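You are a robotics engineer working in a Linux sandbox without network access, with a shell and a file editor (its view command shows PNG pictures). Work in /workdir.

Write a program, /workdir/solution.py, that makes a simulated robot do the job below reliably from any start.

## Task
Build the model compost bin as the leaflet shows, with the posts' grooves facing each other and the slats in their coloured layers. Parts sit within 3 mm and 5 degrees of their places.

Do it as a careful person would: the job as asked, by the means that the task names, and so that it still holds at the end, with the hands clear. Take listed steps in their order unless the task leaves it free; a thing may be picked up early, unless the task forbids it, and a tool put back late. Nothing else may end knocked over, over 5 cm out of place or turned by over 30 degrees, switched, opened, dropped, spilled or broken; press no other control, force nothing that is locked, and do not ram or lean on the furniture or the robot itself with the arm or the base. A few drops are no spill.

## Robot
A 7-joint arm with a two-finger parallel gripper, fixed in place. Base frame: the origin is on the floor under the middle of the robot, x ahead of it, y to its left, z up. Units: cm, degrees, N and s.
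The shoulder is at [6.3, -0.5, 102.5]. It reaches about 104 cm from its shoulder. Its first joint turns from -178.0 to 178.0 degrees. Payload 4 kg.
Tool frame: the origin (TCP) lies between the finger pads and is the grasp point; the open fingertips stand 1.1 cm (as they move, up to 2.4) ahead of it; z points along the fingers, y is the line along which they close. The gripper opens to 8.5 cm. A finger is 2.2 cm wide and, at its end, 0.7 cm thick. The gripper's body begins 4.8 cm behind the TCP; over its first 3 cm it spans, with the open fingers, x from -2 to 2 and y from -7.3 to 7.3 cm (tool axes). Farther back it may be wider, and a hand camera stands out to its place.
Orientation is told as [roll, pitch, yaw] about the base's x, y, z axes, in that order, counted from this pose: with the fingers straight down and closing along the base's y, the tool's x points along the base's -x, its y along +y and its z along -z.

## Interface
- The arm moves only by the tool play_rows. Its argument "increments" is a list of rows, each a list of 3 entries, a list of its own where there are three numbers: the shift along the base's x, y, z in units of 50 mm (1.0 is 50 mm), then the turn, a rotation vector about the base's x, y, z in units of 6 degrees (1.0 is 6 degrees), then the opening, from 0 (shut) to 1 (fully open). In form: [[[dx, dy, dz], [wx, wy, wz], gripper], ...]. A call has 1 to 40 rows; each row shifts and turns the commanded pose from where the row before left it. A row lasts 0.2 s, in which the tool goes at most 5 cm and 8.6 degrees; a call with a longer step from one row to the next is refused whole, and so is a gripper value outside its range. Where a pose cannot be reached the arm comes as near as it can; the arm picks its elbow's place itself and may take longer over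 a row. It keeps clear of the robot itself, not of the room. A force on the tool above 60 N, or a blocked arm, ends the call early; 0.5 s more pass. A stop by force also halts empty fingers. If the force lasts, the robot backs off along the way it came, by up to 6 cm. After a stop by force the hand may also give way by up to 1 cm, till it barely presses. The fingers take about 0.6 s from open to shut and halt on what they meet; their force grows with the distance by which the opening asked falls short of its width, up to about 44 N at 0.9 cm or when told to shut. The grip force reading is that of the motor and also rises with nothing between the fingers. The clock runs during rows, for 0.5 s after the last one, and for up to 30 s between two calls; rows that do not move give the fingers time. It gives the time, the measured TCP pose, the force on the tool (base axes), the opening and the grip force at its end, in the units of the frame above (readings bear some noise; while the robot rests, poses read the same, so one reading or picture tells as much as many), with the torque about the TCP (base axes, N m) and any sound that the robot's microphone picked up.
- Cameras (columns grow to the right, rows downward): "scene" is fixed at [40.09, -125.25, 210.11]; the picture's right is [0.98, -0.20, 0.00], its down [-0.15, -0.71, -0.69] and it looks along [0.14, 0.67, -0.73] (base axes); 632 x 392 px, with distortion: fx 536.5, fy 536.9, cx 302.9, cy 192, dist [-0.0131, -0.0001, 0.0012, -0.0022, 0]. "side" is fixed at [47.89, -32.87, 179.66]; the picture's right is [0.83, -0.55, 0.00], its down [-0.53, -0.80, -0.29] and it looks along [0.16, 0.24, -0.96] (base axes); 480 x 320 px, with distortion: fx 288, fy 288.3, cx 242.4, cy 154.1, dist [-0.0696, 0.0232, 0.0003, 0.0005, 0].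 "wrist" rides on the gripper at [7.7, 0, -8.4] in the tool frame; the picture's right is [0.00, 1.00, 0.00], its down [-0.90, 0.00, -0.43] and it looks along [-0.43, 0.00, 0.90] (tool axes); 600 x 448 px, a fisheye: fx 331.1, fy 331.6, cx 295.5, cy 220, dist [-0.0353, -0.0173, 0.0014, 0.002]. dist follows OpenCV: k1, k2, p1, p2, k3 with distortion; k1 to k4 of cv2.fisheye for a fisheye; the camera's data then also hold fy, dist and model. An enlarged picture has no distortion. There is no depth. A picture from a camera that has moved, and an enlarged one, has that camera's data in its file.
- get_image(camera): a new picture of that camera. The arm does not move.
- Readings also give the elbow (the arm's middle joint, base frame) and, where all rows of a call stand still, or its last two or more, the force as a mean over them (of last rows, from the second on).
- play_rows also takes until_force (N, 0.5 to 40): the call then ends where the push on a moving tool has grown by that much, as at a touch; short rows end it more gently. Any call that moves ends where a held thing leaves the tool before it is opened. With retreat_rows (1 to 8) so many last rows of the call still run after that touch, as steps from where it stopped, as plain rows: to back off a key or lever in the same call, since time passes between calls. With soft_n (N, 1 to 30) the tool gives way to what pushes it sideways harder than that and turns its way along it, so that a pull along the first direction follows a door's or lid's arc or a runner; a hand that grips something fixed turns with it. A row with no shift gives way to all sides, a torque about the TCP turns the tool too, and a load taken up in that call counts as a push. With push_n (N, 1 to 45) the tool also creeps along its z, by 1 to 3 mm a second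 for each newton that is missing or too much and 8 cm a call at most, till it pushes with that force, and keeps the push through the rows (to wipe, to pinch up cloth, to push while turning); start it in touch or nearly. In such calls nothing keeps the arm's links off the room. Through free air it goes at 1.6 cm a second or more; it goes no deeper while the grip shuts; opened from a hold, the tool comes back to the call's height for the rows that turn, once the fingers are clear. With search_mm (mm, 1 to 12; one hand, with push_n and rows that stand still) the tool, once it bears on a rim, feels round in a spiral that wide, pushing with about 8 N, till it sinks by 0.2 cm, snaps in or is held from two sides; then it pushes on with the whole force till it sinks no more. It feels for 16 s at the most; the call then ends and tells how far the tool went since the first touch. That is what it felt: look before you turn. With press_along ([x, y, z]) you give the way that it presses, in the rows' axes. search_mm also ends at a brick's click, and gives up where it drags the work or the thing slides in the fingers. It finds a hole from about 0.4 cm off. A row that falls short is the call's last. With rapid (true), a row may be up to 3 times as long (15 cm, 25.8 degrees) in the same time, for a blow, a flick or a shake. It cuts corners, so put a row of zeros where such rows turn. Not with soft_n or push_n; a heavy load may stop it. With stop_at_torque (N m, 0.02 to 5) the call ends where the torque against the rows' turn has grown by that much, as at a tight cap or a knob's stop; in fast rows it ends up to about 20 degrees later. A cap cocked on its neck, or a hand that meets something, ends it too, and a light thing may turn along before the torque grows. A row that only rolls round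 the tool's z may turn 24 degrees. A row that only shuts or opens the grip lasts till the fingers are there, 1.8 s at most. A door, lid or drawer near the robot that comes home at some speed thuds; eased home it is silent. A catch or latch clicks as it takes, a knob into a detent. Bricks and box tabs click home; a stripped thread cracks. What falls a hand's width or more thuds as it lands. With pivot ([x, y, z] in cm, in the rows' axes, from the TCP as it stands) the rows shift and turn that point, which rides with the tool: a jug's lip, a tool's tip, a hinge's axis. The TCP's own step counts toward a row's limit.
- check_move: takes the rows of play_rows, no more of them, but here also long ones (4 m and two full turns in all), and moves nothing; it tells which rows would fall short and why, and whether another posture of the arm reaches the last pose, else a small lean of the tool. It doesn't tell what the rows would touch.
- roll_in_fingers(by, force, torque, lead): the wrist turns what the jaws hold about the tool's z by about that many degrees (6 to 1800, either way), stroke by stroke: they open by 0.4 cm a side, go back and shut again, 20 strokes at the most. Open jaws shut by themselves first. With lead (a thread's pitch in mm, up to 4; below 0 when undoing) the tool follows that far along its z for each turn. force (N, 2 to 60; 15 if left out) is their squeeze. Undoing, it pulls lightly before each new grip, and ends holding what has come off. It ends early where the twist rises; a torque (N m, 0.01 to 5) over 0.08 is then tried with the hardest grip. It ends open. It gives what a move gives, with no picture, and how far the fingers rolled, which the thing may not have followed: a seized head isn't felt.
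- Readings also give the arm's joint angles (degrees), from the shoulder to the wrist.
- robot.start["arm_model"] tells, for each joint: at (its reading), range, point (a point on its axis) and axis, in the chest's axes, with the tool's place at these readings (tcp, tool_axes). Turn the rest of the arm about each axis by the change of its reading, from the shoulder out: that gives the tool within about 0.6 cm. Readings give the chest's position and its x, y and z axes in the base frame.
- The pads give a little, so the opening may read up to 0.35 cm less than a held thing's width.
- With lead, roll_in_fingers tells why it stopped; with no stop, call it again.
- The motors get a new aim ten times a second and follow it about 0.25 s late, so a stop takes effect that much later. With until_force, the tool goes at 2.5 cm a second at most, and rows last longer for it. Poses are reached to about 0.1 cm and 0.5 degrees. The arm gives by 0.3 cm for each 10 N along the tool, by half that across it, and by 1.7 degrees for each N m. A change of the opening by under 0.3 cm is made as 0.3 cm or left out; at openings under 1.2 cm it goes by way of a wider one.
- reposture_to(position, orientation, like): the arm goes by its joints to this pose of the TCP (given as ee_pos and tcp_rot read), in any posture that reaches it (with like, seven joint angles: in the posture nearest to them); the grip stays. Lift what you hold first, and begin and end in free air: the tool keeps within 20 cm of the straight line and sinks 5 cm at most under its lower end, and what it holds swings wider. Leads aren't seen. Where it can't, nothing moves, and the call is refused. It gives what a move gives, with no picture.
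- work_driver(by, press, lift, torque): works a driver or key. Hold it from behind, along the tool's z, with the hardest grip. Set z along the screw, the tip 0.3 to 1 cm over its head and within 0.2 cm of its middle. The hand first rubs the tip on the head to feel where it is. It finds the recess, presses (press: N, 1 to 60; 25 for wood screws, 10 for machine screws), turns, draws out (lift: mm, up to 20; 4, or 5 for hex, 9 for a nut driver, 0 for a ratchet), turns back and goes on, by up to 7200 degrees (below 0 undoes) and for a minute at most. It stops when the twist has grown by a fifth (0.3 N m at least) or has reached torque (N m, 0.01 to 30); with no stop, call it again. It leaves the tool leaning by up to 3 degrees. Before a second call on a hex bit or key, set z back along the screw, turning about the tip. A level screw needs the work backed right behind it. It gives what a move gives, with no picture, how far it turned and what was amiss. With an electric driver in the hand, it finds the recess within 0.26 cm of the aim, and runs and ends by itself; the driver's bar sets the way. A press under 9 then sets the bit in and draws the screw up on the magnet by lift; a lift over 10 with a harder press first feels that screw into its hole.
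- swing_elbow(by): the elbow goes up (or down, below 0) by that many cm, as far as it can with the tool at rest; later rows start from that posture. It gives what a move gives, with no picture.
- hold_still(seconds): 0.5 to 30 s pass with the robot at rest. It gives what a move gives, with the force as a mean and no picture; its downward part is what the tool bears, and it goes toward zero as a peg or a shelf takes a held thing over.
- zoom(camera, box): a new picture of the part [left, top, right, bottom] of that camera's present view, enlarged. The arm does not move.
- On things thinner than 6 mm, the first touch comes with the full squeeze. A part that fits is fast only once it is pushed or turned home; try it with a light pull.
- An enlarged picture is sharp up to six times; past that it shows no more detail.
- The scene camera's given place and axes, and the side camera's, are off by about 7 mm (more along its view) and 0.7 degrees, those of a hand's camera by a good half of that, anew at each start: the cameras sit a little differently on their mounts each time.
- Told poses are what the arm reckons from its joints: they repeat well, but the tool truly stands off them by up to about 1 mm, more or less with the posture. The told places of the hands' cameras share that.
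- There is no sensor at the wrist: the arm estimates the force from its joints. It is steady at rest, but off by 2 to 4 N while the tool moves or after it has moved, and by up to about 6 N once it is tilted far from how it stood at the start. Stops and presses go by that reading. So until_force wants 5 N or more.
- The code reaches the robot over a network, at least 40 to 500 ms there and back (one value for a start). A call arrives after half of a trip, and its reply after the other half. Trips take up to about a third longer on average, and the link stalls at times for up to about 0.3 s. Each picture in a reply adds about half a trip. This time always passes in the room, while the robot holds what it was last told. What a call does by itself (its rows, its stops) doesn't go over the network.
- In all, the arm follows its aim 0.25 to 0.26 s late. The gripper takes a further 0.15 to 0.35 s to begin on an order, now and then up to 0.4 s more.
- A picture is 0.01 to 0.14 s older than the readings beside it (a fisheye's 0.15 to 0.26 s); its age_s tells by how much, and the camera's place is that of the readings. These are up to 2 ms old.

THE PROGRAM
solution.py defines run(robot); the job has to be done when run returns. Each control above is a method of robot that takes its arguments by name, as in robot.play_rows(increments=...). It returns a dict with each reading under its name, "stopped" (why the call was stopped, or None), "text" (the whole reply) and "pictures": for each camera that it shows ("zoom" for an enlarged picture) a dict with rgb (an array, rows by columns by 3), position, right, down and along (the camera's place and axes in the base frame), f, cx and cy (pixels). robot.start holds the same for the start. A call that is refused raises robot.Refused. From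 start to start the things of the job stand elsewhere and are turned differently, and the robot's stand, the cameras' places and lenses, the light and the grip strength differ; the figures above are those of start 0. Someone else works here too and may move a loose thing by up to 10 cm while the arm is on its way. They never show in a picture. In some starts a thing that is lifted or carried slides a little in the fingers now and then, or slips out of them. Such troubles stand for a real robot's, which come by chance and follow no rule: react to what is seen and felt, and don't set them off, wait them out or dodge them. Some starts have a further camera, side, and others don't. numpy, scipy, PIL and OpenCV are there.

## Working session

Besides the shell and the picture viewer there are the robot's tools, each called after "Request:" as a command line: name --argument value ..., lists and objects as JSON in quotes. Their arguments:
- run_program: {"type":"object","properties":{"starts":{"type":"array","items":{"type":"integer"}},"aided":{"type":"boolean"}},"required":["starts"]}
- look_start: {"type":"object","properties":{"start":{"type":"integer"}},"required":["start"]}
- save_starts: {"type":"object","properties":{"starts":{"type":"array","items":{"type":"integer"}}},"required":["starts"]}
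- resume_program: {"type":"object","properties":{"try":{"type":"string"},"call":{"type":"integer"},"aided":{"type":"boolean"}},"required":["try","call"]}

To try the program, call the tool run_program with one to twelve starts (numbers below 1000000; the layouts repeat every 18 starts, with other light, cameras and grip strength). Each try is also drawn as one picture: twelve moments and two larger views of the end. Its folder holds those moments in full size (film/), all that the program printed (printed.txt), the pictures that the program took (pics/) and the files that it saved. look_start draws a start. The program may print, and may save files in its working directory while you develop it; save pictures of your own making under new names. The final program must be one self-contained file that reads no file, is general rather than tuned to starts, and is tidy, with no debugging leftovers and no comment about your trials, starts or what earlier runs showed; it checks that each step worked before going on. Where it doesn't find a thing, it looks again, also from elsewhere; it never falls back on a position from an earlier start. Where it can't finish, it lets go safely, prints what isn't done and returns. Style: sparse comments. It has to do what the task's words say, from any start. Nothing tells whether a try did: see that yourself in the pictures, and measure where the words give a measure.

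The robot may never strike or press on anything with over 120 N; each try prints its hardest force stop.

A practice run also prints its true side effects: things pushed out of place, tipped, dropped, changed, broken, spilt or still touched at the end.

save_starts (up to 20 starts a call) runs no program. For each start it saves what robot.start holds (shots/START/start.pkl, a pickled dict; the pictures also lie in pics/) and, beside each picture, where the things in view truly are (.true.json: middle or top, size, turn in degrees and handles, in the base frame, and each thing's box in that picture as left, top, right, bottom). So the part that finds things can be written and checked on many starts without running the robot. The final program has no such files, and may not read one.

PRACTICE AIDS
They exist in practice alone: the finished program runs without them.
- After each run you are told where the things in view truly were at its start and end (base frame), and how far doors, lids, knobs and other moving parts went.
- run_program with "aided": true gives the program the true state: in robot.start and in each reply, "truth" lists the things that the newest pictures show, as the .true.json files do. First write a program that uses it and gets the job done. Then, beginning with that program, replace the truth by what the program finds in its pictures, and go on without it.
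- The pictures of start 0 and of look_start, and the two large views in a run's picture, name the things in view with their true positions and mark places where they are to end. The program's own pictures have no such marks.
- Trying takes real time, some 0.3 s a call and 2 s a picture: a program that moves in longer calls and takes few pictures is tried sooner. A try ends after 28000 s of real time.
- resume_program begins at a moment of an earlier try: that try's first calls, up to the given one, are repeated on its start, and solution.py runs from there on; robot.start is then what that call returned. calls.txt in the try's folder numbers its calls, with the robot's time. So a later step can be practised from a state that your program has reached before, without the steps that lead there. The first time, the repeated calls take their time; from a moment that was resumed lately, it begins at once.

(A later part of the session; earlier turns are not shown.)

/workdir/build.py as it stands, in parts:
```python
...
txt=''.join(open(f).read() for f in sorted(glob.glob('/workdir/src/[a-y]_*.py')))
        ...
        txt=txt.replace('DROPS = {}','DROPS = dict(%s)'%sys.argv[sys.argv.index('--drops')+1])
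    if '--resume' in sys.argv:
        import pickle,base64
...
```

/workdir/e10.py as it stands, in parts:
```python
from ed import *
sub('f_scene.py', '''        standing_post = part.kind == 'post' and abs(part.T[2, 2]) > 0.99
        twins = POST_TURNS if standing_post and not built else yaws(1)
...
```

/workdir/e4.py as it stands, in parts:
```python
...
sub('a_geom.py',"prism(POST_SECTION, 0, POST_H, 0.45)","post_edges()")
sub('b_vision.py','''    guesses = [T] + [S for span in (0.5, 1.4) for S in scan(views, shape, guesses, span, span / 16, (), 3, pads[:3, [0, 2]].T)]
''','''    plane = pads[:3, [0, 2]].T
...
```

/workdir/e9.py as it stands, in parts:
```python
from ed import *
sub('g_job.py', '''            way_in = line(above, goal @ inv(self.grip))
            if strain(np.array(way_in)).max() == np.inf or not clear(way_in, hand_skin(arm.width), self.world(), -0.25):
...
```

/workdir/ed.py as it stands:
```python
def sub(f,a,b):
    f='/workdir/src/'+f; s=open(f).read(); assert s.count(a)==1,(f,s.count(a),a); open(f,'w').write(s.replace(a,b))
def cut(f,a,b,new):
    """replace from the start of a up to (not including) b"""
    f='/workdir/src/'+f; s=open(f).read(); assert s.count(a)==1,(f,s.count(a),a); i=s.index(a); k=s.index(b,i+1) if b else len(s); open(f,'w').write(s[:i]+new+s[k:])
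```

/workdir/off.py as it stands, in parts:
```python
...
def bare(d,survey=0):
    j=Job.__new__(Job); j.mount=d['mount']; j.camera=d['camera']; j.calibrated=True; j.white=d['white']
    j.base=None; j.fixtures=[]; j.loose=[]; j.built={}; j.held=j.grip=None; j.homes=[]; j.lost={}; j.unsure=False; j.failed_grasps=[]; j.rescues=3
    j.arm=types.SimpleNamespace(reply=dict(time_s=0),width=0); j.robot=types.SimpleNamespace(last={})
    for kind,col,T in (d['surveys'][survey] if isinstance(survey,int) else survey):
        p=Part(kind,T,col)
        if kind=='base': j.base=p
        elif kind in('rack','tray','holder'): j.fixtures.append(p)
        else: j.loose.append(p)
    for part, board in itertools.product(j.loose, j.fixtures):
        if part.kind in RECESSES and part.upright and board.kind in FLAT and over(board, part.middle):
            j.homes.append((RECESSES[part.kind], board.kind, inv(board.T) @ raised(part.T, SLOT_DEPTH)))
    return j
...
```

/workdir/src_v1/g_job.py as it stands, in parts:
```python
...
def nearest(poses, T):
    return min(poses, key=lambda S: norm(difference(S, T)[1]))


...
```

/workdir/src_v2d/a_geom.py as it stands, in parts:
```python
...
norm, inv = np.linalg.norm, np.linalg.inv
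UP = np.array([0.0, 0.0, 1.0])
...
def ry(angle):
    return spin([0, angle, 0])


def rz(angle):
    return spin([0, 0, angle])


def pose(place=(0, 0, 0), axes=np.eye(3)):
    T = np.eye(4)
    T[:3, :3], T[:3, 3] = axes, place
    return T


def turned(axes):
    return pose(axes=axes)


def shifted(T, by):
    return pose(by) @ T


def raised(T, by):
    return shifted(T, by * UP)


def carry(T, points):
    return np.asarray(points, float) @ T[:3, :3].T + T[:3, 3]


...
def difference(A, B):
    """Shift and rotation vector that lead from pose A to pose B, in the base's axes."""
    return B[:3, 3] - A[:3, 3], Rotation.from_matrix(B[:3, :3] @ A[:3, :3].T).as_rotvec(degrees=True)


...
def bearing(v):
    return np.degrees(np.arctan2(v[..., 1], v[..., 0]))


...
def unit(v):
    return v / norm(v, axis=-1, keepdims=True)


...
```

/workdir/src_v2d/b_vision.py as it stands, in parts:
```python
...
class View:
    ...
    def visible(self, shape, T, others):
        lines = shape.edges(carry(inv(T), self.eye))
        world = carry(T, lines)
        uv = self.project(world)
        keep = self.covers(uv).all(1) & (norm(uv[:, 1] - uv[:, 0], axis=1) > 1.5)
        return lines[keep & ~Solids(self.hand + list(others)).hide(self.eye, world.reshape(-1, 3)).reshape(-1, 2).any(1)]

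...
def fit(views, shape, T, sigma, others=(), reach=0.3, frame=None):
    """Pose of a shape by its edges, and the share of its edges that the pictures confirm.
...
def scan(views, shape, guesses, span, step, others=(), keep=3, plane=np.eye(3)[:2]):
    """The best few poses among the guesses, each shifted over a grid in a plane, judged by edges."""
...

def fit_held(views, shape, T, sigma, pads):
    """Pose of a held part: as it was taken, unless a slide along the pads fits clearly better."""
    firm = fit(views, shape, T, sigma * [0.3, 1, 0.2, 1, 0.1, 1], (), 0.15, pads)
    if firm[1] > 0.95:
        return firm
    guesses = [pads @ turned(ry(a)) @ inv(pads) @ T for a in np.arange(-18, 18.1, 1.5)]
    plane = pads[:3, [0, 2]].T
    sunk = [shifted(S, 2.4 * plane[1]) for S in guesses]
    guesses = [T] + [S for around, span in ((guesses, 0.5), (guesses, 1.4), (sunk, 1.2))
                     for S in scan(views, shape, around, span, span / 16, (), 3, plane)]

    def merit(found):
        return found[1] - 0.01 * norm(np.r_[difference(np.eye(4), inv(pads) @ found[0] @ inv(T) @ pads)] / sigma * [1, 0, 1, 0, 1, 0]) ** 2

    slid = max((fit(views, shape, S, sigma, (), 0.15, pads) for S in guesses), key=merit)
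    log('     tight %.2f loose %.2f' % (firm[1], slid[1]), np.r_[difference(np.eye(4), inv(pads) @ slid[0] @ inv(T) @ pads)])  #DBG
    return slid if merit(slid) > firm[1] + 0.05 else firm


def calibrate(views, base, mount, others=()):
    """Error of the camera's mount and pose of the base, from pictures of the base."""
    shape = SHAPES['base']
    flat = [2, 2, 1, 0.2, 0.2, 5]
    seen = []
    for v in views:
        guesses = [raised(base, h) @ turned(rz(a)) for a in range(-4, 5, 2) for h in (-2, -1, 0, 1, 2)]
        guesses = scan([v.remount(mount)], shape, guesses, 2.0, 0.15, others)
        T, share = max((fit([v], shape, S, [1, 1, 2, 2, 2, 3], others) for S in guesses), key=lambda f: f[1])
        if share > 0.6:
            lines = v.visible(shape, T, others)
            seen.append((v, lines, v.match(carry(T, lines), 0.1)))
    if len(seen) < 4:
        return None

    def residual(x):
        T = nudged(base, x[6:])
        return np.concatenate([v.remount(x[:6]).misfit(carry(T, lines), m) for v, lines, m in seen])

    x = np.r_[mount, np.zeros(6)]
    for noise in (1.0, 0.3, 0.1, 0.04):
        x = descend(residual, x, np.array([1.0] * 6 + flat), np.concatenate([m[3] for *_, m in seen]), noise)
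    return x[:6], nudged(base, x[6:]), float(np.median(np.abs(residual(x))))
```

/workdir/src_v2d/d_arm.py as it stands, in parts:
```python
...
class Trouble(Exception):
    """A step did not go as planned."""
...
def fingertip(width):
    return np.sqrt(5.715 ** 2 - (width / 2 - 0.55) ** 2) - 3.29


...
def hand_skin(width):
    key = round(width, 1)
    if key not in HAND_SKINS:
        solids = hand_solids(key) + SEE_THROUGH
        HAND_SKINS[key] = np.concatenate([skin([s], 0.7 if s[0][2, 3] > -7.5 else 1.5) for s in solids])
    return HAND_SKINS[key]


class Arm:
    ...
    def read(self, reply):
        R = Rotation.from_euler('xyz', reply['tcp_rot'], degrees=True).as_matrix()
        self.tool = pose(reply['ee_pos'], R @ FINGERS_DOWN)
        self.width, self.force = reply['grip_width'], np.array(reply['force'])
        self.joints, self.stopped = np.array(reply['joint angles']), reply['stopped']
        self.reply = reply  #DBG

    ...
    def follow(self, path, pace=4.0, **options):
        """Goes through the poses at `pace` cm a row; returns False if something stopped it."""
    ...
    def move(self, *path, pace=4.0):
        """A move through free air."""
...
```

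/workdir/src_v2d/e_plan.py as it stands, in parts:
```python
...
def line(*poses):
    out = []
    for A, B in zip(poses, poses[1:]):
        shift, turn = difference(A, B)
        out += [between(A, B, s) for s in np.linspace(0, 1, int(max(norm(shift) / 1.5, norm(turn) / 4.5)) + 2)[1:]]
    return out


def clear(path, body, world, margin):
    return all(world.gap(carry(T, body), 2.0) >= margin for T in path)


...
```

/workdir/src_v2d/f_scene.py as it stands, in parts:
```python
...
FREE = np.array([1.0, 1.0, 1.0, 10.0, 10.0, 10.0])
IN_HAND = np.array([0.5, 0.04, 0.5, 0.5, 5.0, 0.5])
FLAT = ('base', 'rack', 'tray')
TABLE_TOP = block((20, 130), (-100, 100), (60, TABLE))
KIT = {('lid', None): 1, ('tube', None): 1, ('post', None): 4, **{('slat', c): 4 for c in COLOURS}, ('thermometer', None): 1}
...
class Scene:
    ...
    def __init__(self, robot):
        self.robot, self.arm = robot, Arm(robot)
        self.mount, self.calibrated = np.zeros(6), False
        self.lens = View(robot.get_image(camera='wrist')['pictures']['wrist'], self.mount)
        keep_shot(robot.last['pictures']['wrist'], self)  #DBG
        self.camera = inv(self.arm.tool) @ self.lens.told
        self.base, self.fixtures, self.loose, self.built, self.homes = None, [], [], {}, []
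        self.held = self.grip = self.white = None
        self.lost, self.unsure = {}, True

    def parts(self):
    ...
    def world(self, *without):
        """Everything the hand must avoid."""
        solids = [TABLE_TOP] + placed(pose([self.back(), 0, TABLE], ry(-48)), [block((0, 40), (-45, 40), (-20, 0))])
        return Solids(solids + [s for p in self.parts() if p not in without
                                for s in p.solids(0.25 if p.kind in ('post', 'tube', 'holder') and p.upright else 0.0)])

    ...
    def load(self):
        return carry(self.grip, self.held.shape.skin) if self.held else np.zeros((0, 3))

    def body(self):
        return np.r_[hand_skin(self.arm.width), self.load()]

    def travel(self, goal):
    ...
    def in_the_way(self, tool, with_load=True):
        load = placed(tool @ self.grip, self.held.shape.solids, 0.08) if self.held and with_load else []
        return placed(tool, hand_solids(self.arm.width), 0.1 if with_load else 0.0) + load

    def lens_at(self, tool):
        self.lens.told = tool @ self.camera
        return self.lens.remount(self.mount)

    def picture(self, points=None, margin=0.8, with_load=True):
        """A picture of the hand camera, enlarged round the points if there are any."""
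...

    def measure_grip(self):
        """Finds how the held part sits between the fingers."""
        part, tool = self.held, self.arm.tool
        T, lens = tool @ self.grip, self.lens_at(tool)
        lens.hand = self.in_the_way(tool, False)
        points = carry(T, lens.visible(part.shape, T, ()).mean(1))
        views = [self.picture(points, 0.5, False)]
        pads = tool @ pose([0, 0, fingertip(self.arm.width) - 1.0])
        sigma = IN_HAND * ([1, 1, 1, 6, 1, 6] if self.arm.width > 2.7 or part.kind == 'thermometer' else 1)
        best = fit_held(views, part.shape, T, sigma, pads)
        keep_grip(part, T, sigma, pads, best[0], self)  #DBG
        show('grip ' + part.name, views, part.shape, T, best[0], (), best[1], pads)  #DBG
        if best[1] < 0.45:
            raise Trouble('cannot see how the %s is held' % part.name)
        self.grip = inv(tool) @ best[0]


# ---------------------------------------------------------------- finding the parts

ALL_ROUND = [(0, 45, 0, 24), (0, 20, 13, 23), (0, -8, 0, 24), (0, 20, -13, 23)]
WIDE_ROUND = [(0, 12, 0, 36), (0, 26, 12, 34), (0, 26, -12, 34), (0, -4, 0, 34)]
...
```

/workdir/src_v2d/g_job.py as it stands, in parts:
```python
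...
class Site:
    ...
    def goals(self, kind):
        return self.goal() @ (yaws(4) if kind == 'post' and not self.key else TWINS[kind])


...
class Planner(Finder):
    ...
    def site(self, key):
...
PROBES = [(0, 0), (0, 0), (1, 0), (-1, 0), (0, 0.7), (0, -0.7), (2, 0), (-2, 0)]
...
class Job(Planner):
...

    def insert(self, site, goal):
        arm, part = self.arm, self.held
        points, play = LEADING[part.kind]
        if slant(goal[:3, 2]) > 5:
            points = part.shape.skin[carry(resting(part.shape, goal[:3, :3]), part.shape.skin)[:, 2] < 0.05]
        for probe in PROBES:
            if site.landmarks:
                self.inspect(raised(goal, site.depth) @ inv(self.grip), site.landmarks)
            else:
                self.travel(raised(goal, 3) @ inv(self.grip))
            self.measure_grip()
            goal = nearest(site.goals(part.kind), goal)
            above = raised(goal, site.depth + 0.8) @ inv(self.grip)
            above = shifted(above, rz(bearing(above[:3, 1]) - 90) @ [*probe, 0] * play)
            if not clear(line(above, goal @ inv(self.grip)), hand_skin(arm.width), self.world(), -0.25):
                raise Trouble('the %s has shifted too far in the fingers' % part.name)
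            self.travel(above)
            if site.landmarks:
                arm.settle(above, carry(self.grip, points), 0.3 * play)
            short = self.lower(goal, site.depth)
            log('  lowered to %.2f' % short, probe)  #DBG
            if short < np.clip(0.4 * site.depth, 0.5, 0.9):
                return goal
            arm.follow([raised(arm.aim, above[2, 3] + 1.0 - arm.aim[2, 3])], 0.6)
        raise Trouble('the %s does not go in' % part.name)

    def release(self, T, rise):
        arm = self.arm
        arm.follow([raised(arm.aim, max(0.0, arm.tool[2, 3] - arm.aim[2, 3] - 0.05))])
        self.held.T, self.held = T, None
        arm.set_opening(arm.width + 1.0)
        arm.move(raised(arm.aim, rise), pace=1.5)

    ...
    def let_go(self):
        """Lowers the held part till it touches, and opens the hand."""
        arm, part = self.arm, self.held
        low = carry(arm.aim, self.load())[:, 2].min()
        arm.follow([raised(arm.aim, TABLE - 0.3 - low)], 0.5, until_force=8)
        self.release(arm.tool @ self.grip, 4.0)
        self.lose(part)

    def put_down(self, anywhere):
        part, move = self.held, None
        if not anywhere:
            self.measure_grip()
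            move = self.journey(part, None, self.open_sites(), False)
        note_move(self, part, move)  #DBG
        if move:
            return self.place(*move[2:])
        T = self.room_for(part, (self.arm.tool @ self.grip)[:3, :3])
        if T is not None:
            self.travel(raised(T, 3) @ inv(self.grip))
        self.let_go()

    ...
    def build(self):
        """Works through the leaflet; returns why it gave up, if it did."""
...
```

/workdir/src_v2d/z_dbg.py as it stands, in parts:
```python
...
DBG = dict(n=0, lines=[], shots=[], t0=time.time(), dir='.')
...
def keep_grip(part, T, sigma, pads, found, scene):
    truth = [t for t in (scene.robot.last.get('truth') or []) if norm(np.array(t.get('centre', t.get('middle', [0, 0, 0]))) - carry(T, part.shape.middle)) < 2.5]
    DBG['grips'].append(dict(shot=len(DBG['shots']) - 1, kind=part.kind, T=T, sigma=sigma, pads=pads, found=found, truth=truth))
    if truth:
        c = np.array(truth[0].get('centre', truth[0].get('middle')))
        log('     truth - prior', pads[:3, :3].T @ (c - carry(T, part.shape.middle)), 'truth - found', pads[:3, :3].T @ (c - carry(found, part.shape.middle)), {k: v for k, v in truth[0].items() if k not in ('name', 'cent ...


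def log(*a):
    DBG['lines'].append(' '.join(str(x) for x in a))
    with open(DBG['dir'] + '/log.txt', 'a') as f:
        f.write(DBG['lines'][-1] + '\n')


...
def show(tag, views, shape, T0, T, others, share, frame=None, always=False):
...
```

```bash
cd /workdir; python - <<'E'
from ed import *
cut('b_vision.py','def fit_held(','def calibrate(','''def fit_held(views, shape, T, sigma, pads):
    """Pose of a held part: as it was taken, unless a slide along the pads fits clearly better."""
    firm = fit(views, shape, T, sigma * [0.3, 1, 0.2, 1, 0.1, 1], (), 0.15, pads)
    if firm[1] > 0.95:
        return firm

    def pivoted(angles):
        return [pads @ turned(ry(a)) @ inv(pads) @ T for a in angles]

    def merit(found):
        change = np.r_[difference(np.eye(4), inv(pads) @ found[0] @ inv(T) @ pads)] / sigma
        return found[1] - 0.1 * np.log1p(0.1 * norm(change[::2]) ** 2)

    plane = pads[:3, [0, 2]].T
    near, far = pivoted(np.r_[-18:19:1.5]), pivoted(np.r_[19.5:39:1.5, -19.5:-39:-1.5])
    sunk = [shifted(S, 2.4 * plane[1]) for S in near]
    guesses = [T] + [S for around, span in ((near, 0.5), (near, 1.4), (far, 0.7), (sunk, 1.2))
                     for S in scan(views, shape, around, span, span / 16, (), 3, plane)]
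    slid = max((fit(views, shape, S, sigma, (), 0.15, pads) for S in guesses), key=merit)
    if slid[1] < 0.7:
        slid = max([slid] + [fit(views, shape, S, sigma * [1, 3, 1, 6, 1, 6], (), 0.4, pads) for S in guesses], key=merit)
    log('     tight %.2f loose %.2f' % (firm[1], slid[1]), np.r_[difference(np.eye(4), inv(pads) @ slid[0] @ inv(T) @ pads)])  #DBG
    return slid if merit(slid) > firm[1] + 0.05 else firm


''')
cut('f_scene.py','    def measure_grip(self):','\n\n# ---------------------------------------------------------------- finding the parts','''    def measure_grip(self, levelled=False):
        """Finds how the held part sits between the fingers; returns whether it clearly sits as it did."""
        part, tool = self.held, self.arm.tool
        T, lens = tool @ self.grip, self.lens_at(tool)
        lens.hand = self.in_the_way(tool, False)
        points = carry(T, lens.visible(part.shape, T, ()).mean(1))
        views = [self.picture(points, 0.5, False)]
        pads = tool @ pose([0, 0, fingertip(self.arm.width) - 1.0])
        sigma = IN_HAND * ([1, 1, 1, 6, 1, 6] if self.arm.width > 2.7 or part.kind == 'thermometer' else 1)
        if levelled:
            found, share = max((fit(views, part.shape, T @ pose([x, 0, 0]), LEVELLED, (), 0.15, pose(pads[:3, 3], T[:3, :3]))
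                                for x in sorted(np.r_[-0.75:0.8:0.15], key=abs)), key=lambda f: f[1])
        else:
            found, share = fit_held(views, part.shape, T, sigma, pads)
        keep_grip(part, T, sigma, pads, found, self)  #DBG
        show('grip ' + part.name, views, part.shape, T, found, (), share, pads)  #DBG
        if share < (0.58 if part.kind in ('post', 'slat') else 0.45):
            self.slack = 3.5
            raise Trouble('cannot see how the %s is held' % part.name)
        self.grip, self.slack = inv(tool) @ found, 0.0
        shift, turn = difference(T, found)
        return share > 0.85 and norm(shift) + norm(turn) / 12 < 0.2
''')
sub('f_scene.py',"IN_HAND = np.array([0.5, 0.04, 0.5, 0.5, 5.0, 0.5])\n","IN_HAND = np.array([0.5, 0.04, 0.5, 0.5, 5.0, 0.5])\nLEVELLED = np.array([0.5, 0.04, 0.03, 0.5, 0.3, 0.5])\n")
sub('f_scene.py',"        self.lost, self.unsure = {}, True\n","        self.lost, self.unsure, self.slack = {}, True, 0.0\n")
sub('f_scene.py',"""        return np.r_[hand_skin(self.arm.width), self.load()]
""","""        \"\"\"The hand and its load, which may hang farther out by `slack`.\"\"\"
        return np.concatenate([hand_skin(self.arm.width)] + [self.load() + s * UP for s in {0.0, self.slack}])
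""")
sub('g_job.py',"""    def insert(self, site, goal):
""",'''    def square_up(self, goal, depth):
        """Presses a slat on the tops of its posts, which sets it level and at a known height in the fingers."""
        arm = self.arm
        rest = shifted(goal, depth * UP + 0.78 * unit((goal[:3, 3] - self.base.middle) * [1, 1, 0]))
        self.travel(raised(rest, 1.5) @ inv(self.grip))
        if arm.follow([raised(arm.aim, -2.8)], 0.3, until_force=14):
            raise Trouble('the slat found no rest on its posts')
        log('   squared', (arm.tool @ self.grip - rest)[:3, 3], arm.force)  #DBG
        self.grip = inv(arm.tool) @ pose([*(arm.tool @ self.grip)[:2, 3], rest[2, 3]], rest[:3, :3])
        arm.move(raised(arm.aim, 2.0), pace=1.5)
        self.measure_grip(levelled=True)

    def insert(self, site, goal):
''')
sub('g_job.py',"""        for probe in PROBES:
            if site.landmarks:""","""        for attempt, probe in enumerate(PROBES):
            if site.landmarks:""")
sub('g_job.py',"""            self.measure_grip()
            goal = nearest(site.goals(part.kind), goal)
            above = raised(goal, site.depth + 0.8) @ inv(self.grip)
            above = shifted(above, rz(bearing(above[:3, 1]) - 90) @ [*probe, 0] * play)
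            if not clear(line(above, goal @ inv(self.grip)), hand_skin(arm.width), self.world(), -0.25):
                raise Trouble('the %s has shifted too far in the fingers' % part.name)
            self.travel(above)
""","""            steady = self.measure_grip() and not attempt
            goal = nearest(site.goals(part.kind), goal)
            if not clear(line(raised(goal, site.depth) @ inv(self.grip), goal @ inv(self.grip)),
                         hand_skin(arm.width), self.world(), -0.25):
                raise Trouble('the %s has shifted too far in the fingers' % part.name)
            steady = upset(self, steady)  #DBG
            if part.kind == 'slat' and site.key and not steady:
                self.square_up(goal, site.depth)
            above = raised(goal, site.depth + 0.8) @ inv(self.grip)
            above = shifted(above, rz(bearing(above[:3, 1]) - 90) @ [*probe, 0] * play)
            self.travel(above)
""")
sub('g_job.py',"""            arm.follow([raised(arm.aim, above[2, 3] + 1.0 - arm.aim[2, 3])], 0.6)
""","""            arm.follow([raised(arm.aim, above[2, 3] + 3.0 - arm.aim[2, 3])], 0.6)
            self.measure_grip()
""")
sub('g_job.py',"""        self.held.T, self.held = T, None
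""","""        self.held.T, self.held, self.slack = T, None, 0.0
""")
sub('g_job.py',"""            self.travel(raised(T, 3) @ inv(self.grip))
        self.let_go()""","""            self.travel(raised(T, 3 + self.slack) @ inv(self.grip))
        self.let_go()""")
E
cat >> src/z_dbg.py <<'E'


UPSET = False


def upset(job, steady):
    if not UPSET or job.held.kind != 'slat':
        return steady
    rng = np.random.default_rng(DBG['calls'])
    pads = pose([0, 0, fingertip(job.arm.width) - 1.0])
    x, z, p = rng.uniform(-0.25, 0.25), rng.uniform(-0.4, 0.4), rng.uniform(-4, 4)
    log('   upset %.2f %.2f %.1f' % (x, z, p))
    job.grip = pads @ pose([x, 0, z], ry(p)) @ inv(pads) @ job.grip
    return False
E
python - <<'E'
s=open('/workdir/build.py').read()
s=s.replace("    if '--resume' in sys.argv:","    if '--upset' in sys.argv: txt=txt.replace('UPSET = False','UPSET = True')\n    if '--resume' in sys.argv:")
open('/workdir/build.py','w').write(s)
E
sed -i "s/j.rescues=3/j.rescues=3; j.slack=0.0/" off.py
python - <<'E'
import pickle
for r in ('022_start74','022_start75','022_start84'):
    st=pickle.load(open(f'/workdir/runs/{r}/dbg.pkl','rb'))['states']
    print(r,[(k,len(v['built'])) for k,v in st.items()])
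E
sed -n 120,184p src/z_dbg.py
```

```text
022_start74 [(67, 0), (92, 1), (115, 2), (144, 3), (170, 4), (192, 5), (218, 6), (248, 7), (305, 7), (336, 8), (366, 9), (394, 10), (420, 11), (447, 12), (474, 13), (512, 14), (535, 15), (572, 16), (597, 17), (601, 17), (625, 18), (629, 18)]
022_start75 [(67, 0), (89, 1), (115, 2), (137, 3), (164, 4), (187, 5), (217, 6), (246, 7), (281, 8), (315, 9), (343, 10), (370, 11), (397, 12), (425, 13), (451, 14), (480, 15), (541, 15), (566, 16), (592, 17), (616, 18)]
022_start84 [(68, 0), (90, 1), (117, 2), (230, 2), (265, 2), (288, 3), (311, 3), (347, 3), (375, 4), (408, 4), (438, 5), (467, 6), (496, 7), (525, 8), (555, 9), (584, 10), (609, 11), (633, 11), (658, 12), (683, 13), (707, 14), (729, 15), (754, 16), (778, 17), (808, 18), (838, 18)]

def pack_scene(job):
    return [(p.kind, p.colour, p.T) for p in job.parts()]


def truth_of(job):
    return job.robot.last.get('truth') or []


def true_place(job, part, T):
    c = carry(T, part.shape.middle)
    near = [t for t in truth_of(job) if part.kind in t.get('name', '')]
    if not near:
        return ''
    t = min(near, key=lambda t: norm(np.array(t.get('centre', t.get('middle'))) - c))
    return 'truth - found %s %s' % (np.array(t.get('centre', t.get('middle'))) - c, {k: v for k, v in t.items() if k not in ('centre', 'box', 'middle')})


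def note_lump(job, part, views, votes, centre, found):
    log('   lump', part.name, centre, 'shots', len(DBG['shots']) - len(views), len(DBG['shots']), found and (found[0], found[1][2]))
    DBG.setdefault('lumps', []).append(dict(shots=list(range(len(DBG['shots']) - len(views), len(DBG['shots']))), kind=part.kind, colour=part.colour,
                                            T=part.T, hints=list(part.hints), centre=centre, scene=pack_scene(job), truth=truth_of(job)))


def note_move(job, part, move):
    if isinstance(move, Drag):
        log('== drag', part.name, part.middle, move.shift, 'lean %.0f' % (180 - slant(move.at[:3, 2])), 'heading %.0f' % bearing(move.at[:3, 0]), move.at[:3, 3],
            't', job.arm.reply['time_s'], 'real %.0f' % (time.time() - DBG['t0']), 'call', DBG['calls'])
    elif move:
        cost, grasp, goal, site = move
        at = job.arm.tool if job.held else part.T @ grasp.G
        log('==', site.key or 'rest z%.0f %s' % (slant(goal[:3, 2]), goal[:2, 3]), part.name, part.middle, 'z%.0f' % slant(part.T[:3, 2]), 'cost %.1f' % cost,
            'leans %.0f %.0f' % tuple((180 - slant(T[:3, 2])) * np.sign(T[2, 0] + 0.001) for T in (at, goal @ grasp.G)), 'w %.1f' % grasp.width, grasp.G[:3, 3],
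            't', job.arm.reply['time_s'], 'real %.0f' % (time.time() - DBG['t0']), 'call', DBG['calls'])


DROPS = {}


def note_path(job, path):
    """Practice harness: lets go of the load somewhere along chosen carries."""
    if not job.held or len(path) < 4:
        return
    low = [carry(T, job.load())[:, 2].min() - TABLE for T in path]
    log('   carry', len(path), 'heights %.1f %.1f %.1f' % (min(low), np.median(low), max(low)))
    seed = int(abs(job.robot.start['ee_pos'][0] * 1000 + job.mount[0] * 1e6))
    rng = DBG.setdefault('rng', np.random.default_rng(seed))
    name = job.held.kind
    if job.held.upright and rng.random() < DROPS.get(name, 0) and DBG.get('dropped', 0) < DROPS.get('most', 99):
        DBG['dropped'] = DBG.get('dropped', 0) + 1
        k = int(rng.integers(1, len(path) + 1))
        arm = job.arm
        rows = []
        for A, B in zip([arm.aim] + path[:k], path[:k]):
            shift, turn = difference(A, B)
            n = int(max(norm(shift) / 3.0, norm(turn) / 8)) + 1
            rows += [[(shift / n / 5).tolist(), (turn / n / 6).tolist(), 0.0]] * n
        for r in range(max(0, len(rows) - 2), len(rows)):
            rows[r] = rows[r][:2] + [min(1.0, (arm.width + 1.5) / FULL_OPENING)]
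        rows += [[[0, 0, 0], [0, 0, 0], rows[-1][2]]] * 4 + [[[0, 0, 0], [0, 0, 0], 0.0]] * 5
        for r in range(0, len(rows), 40):
            arm.read(job.robot.play_rows(increments=rows[r:r + 40]))
        arm.aim = arm.tool
        log('   HARNESS dropped the', job.held.name, 'at', k, 'of', len(path), arm.tool[:3, 3], 'height %.1f' % low[k - 1])
        raise Trouble('harness drop')
```

```bash
cd /workdir && ls && wc -l src/* && diff -r src src_v2d | head -300
```

```text
an.sh
ba.py
ba2.py
build.py
cal.pkl
col.py
data.py
devlib.py
dump.py
e1.py
e10.py
e2.py
e3.py
e4.py
e5.py
e6.py
e7.py
e8.py
e9.py
ed.py
exp1.py
grips.pkl
gs.py
mont.py
montage.py
off.py
pics
runs
sh.py
shots
sol.py
sol_before.py
solution.py
src
src_v1
src_v2a
src_v2b
src_v2c
src_v2d
start0
summ.py
t1.py
t2.py
t3.py
t4.py
t5.py
t6.py
t66.py
t7.py
t8.py
t9.py
t_a.py
t_b.py
t_board.py
t_cal.py
t_cs.py
t_det.py
t_ex.py
t_ex2.py
t_exp.py
t_fl.py
t_gr.py
t_gr2.py
t_gr3.py
t_gr4.py
t_gr5.py
t_gr6.py
t_lat.py
t_ortho.py
t_plan.py
t_s.py
t_slot.py
t_st.py
t_tab.py
t_th.py
t_th2.py
t_tint.py
t_w.py
t_w2.py
tints.pkl
view
vis0.py
   289 src/a_geom.py
   199 src/b_vision.py
   162 src/c_detect.py
   162 src/d_arm.py
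   229 src/e_plan.py
   525 src/f_scene.py
   493 src/g_job.py
   198 src/z_dbg.py
  2257 total
diff -r src/b_vision.py src_v2d/b_vision.py
157,159c157,161
< 
<     def pivoted(angles):
<         return [pads @ turned(ry(a)) @ inv(pads) @ T for a in angles]
---
>     guesses = [pads @ turned(ry(a)) @ inv(pads) @ T for a in np.arange(-18, 18.1, 1.5)]
>     plane = pads[:3, [0, 2]].T
>     sunk = [shifted(S, 2.4 * plane[1]) for S in guesses]
>     guesses = [T] + [S for around, span in ((guesses, 0.5), (guesses, 1.4), (sunk, 1.2))
>                      for S in scan(views, shape, around, span, span / 16, (), 3, plane)]
162,163c164
<         change = np.r_[difference(np.eye(4), inv(pads) @ found[0] @ inv(T) @ pads)] / sigma
<         return found[1] - 0.1 * np.log1p(0.1 * norm(change[::2]) ** 2)
---
>         return found[1] - 0.01 * norm(np.r_[difference(np.eye(4), inv(pads) @ found[0] @ inv(T) @ pads)] / sigma * [1, 0, 1, 0, 1, 0]) ** 2
165,169d165
<     plane = pads[:3, [0, 2]].T
<     near, far = pivoted(np.r_[-18:19:1.5]), pivoted(np.r_[19.5:39:1.5, -19.5:-39:-1.5])
<     sunk = [shifted(S, 2.4 * plane[1]) for S in near]
<     guesses = [T] + [S for around, span in ((near, 0.5), (near, 1.4), (far, 0.7), (sunk, 1.2))
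<                      for S in scan(views, shape, around, span, span / 16, (), 3, plane)]
171,172d166
<     if slid[1] < 0.7:
<         slid = max([slid] + [fit(views, shape, S, sigma * [1, 3, 1, 6, 1, 6], (), 0.4, pads) for S in guesses], key=merit)
diff -r src/f_scene.py src_v2d/f_scene.py
11d10
< LEVELLED = np.array([0.5, 0.04, 0.03, 0.5, 0.3, 0.5])
54c53
<         self.lost, self.unsure, self.slack = {}, True, 0.0
---
>         self.lost, self.unsure = {}, True
99,100c98
<         """The hand and its load, which may hang farther out by `slack`."""
<         return np.concatenate([hand_skin(self.arm.width)] + [self.load() + s * UP for s in {0.0, self.slack}])
---
>         return np.r_[hand_skin(self.arm.width), self.load()]
236,237c234,235
<     def measure_grip(self, levelled=False):
<         """Finds how the held part sits between the fingers; returns whether it clearly sits as it did."""
---
>     def measure_grip(self):
>         """Finds how the held part sits between the fingers."""
245,253c243,246
<         if levelled:
<             found, share = max((fit(views, part.shape, T @ pose([x, 0, 0]), LEVELLED, (), 0.15, pose(pads[:3, 3], T[:3, :3]))
<                                 for x in sorted(np.r_[-0.75:0.8:0.15], key=abs)), key=lambda f: f[1])
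<         else:
<             found, share = fit_held(views, part.shape, T, sigma, pads)
<         keep_grip(part, T, sigma, pads, found, self)  #DBG
<         show('grip ' + part.name, views, part.shape, T, found, (), share, pads)  #DBG
<         if share < (0.58 if part.kind in ('post', 'slat') else 0.45):
<             self.slack = 3.5
---
>         best = fit_held(views, part.shape, T, sigma, pads)
>         keep_grip(part, T, sigma, pads, best[0], self)  #DBG
>         show('grip ' + part.name, views, part.shape, T, best[0], (), best[1], pads)  #DBG
>         if best[1] < 0.45:
255,257c248
<         self.grip, self.slack = inv(tool) @ found, 0.0
<         shift, turn = difference(T, found)
<         return share > 0.85 and norm(shift) + norm(turn) / 12 < 0.2
---
>         self.grip = inv(tool) @ best[0]
diff -r src/g_job.py src_v2d/g_job.py
346,357d345
<     def square_up(self, goal, depth):
<         """Presses a slat on the tops of its posts, which sets it level and at a known height in the fingers."""
<         arm = self.arm
<         rest = shifted(goal, depth * UP + 0.78 * unit((goal[:3, 3] - self.base.middle) * [1, 1, 0]))
<         self.travel(raised(rest, 1.5) @ inv(self.grip))
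<         if arm.follow([raised(arm.aim, -2.8)], 0.3, until_force=14):
<             raise Trouble('the slat found no rest on its posts')
<         log('   squared', (arm.tool @ self.grip - rest)[:3, 3], arm.force)  #DBG
<         self.grip = inv(arm.tool) @ pose([*(arm.tool @ self.grip)[:2, 3], rest[2, 3]], rest[:3, :3])
<         arm.move(raised(arm.aim, 2.0), pace=1.5)
<         self.measure_grip(levelled=True)
< 
363c351
<         for attempt, probe in enumerate(PROBES):
---
>         for probe in PROBES:
368c356
<             steady = self.measure_grip() and not attempt
---
>             self.measure_grip()
370,375d357
<             if not clear(line(raised(goal, site.depth) @ inv(self.grip), goal @ inv(self.grip)),
<                          hand_skin(arm.width), self.world(), -0.25):
<                 raise Trouble('the %s has shifted too far in the fingers' % part.name)
<             steady = upset(self, steady)  #DBG
<             if part.kind == 'slat' and site.key and not steady:
<                 self.square_up(goal, site.depth)
377a360,361
>             if not clear(line(above, goal @ inv(self.grip)), hand_skin(arm.width), self.world(), -0.25):
>                 raise Trouble('the %s has shifted too far in the fingers' % part.name)
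385,386c369
<             arm.follow([raised(arm.aim, above[2, 3] + 3.0 - arm.aim[2, 3])], 0.6)
<             self.measure_grip()
---
>             arm.follow([raised(arm.aim, above[2, 3] + 1.0 - arm.aim[2, 3])], 0.6)
392c375
<         self.held.T, self.held, self.slack = T, None, 0.0
---
>         self.held.T, self.held = T, None
428c411
<             self.travel(raised(T, 3 + self.slack) @ inv(self.grip))
---
>             self.travel(raised(T, 3) @ inv(self.grip))
diff -r src/z_dbg.py src_v2d/z_dbg.py
185,198d184
< 
< 
< UPSET = False
< 
< 
< def upset(job, steady):
<     if not UPSET or job.held.kind != 'slat':
<         return steady
<     rng = np.random.default_rng(DBG['calls'])
<     pads = pose([0, 0, fingertip(job.arm.width) - 1.0])
<     x, z, p = rng.uniform(-0.25, 0.25), rng.uniform(-0.4, 0.4), rng.uniform(-4, 4)
<     log('   upset %.2f %.2f %.1f' % (x, z, p))
<     job.grip = pads @ pose([x, 0, z], ry(p)) @ inv(pads) @ job.grip
<     return False
```

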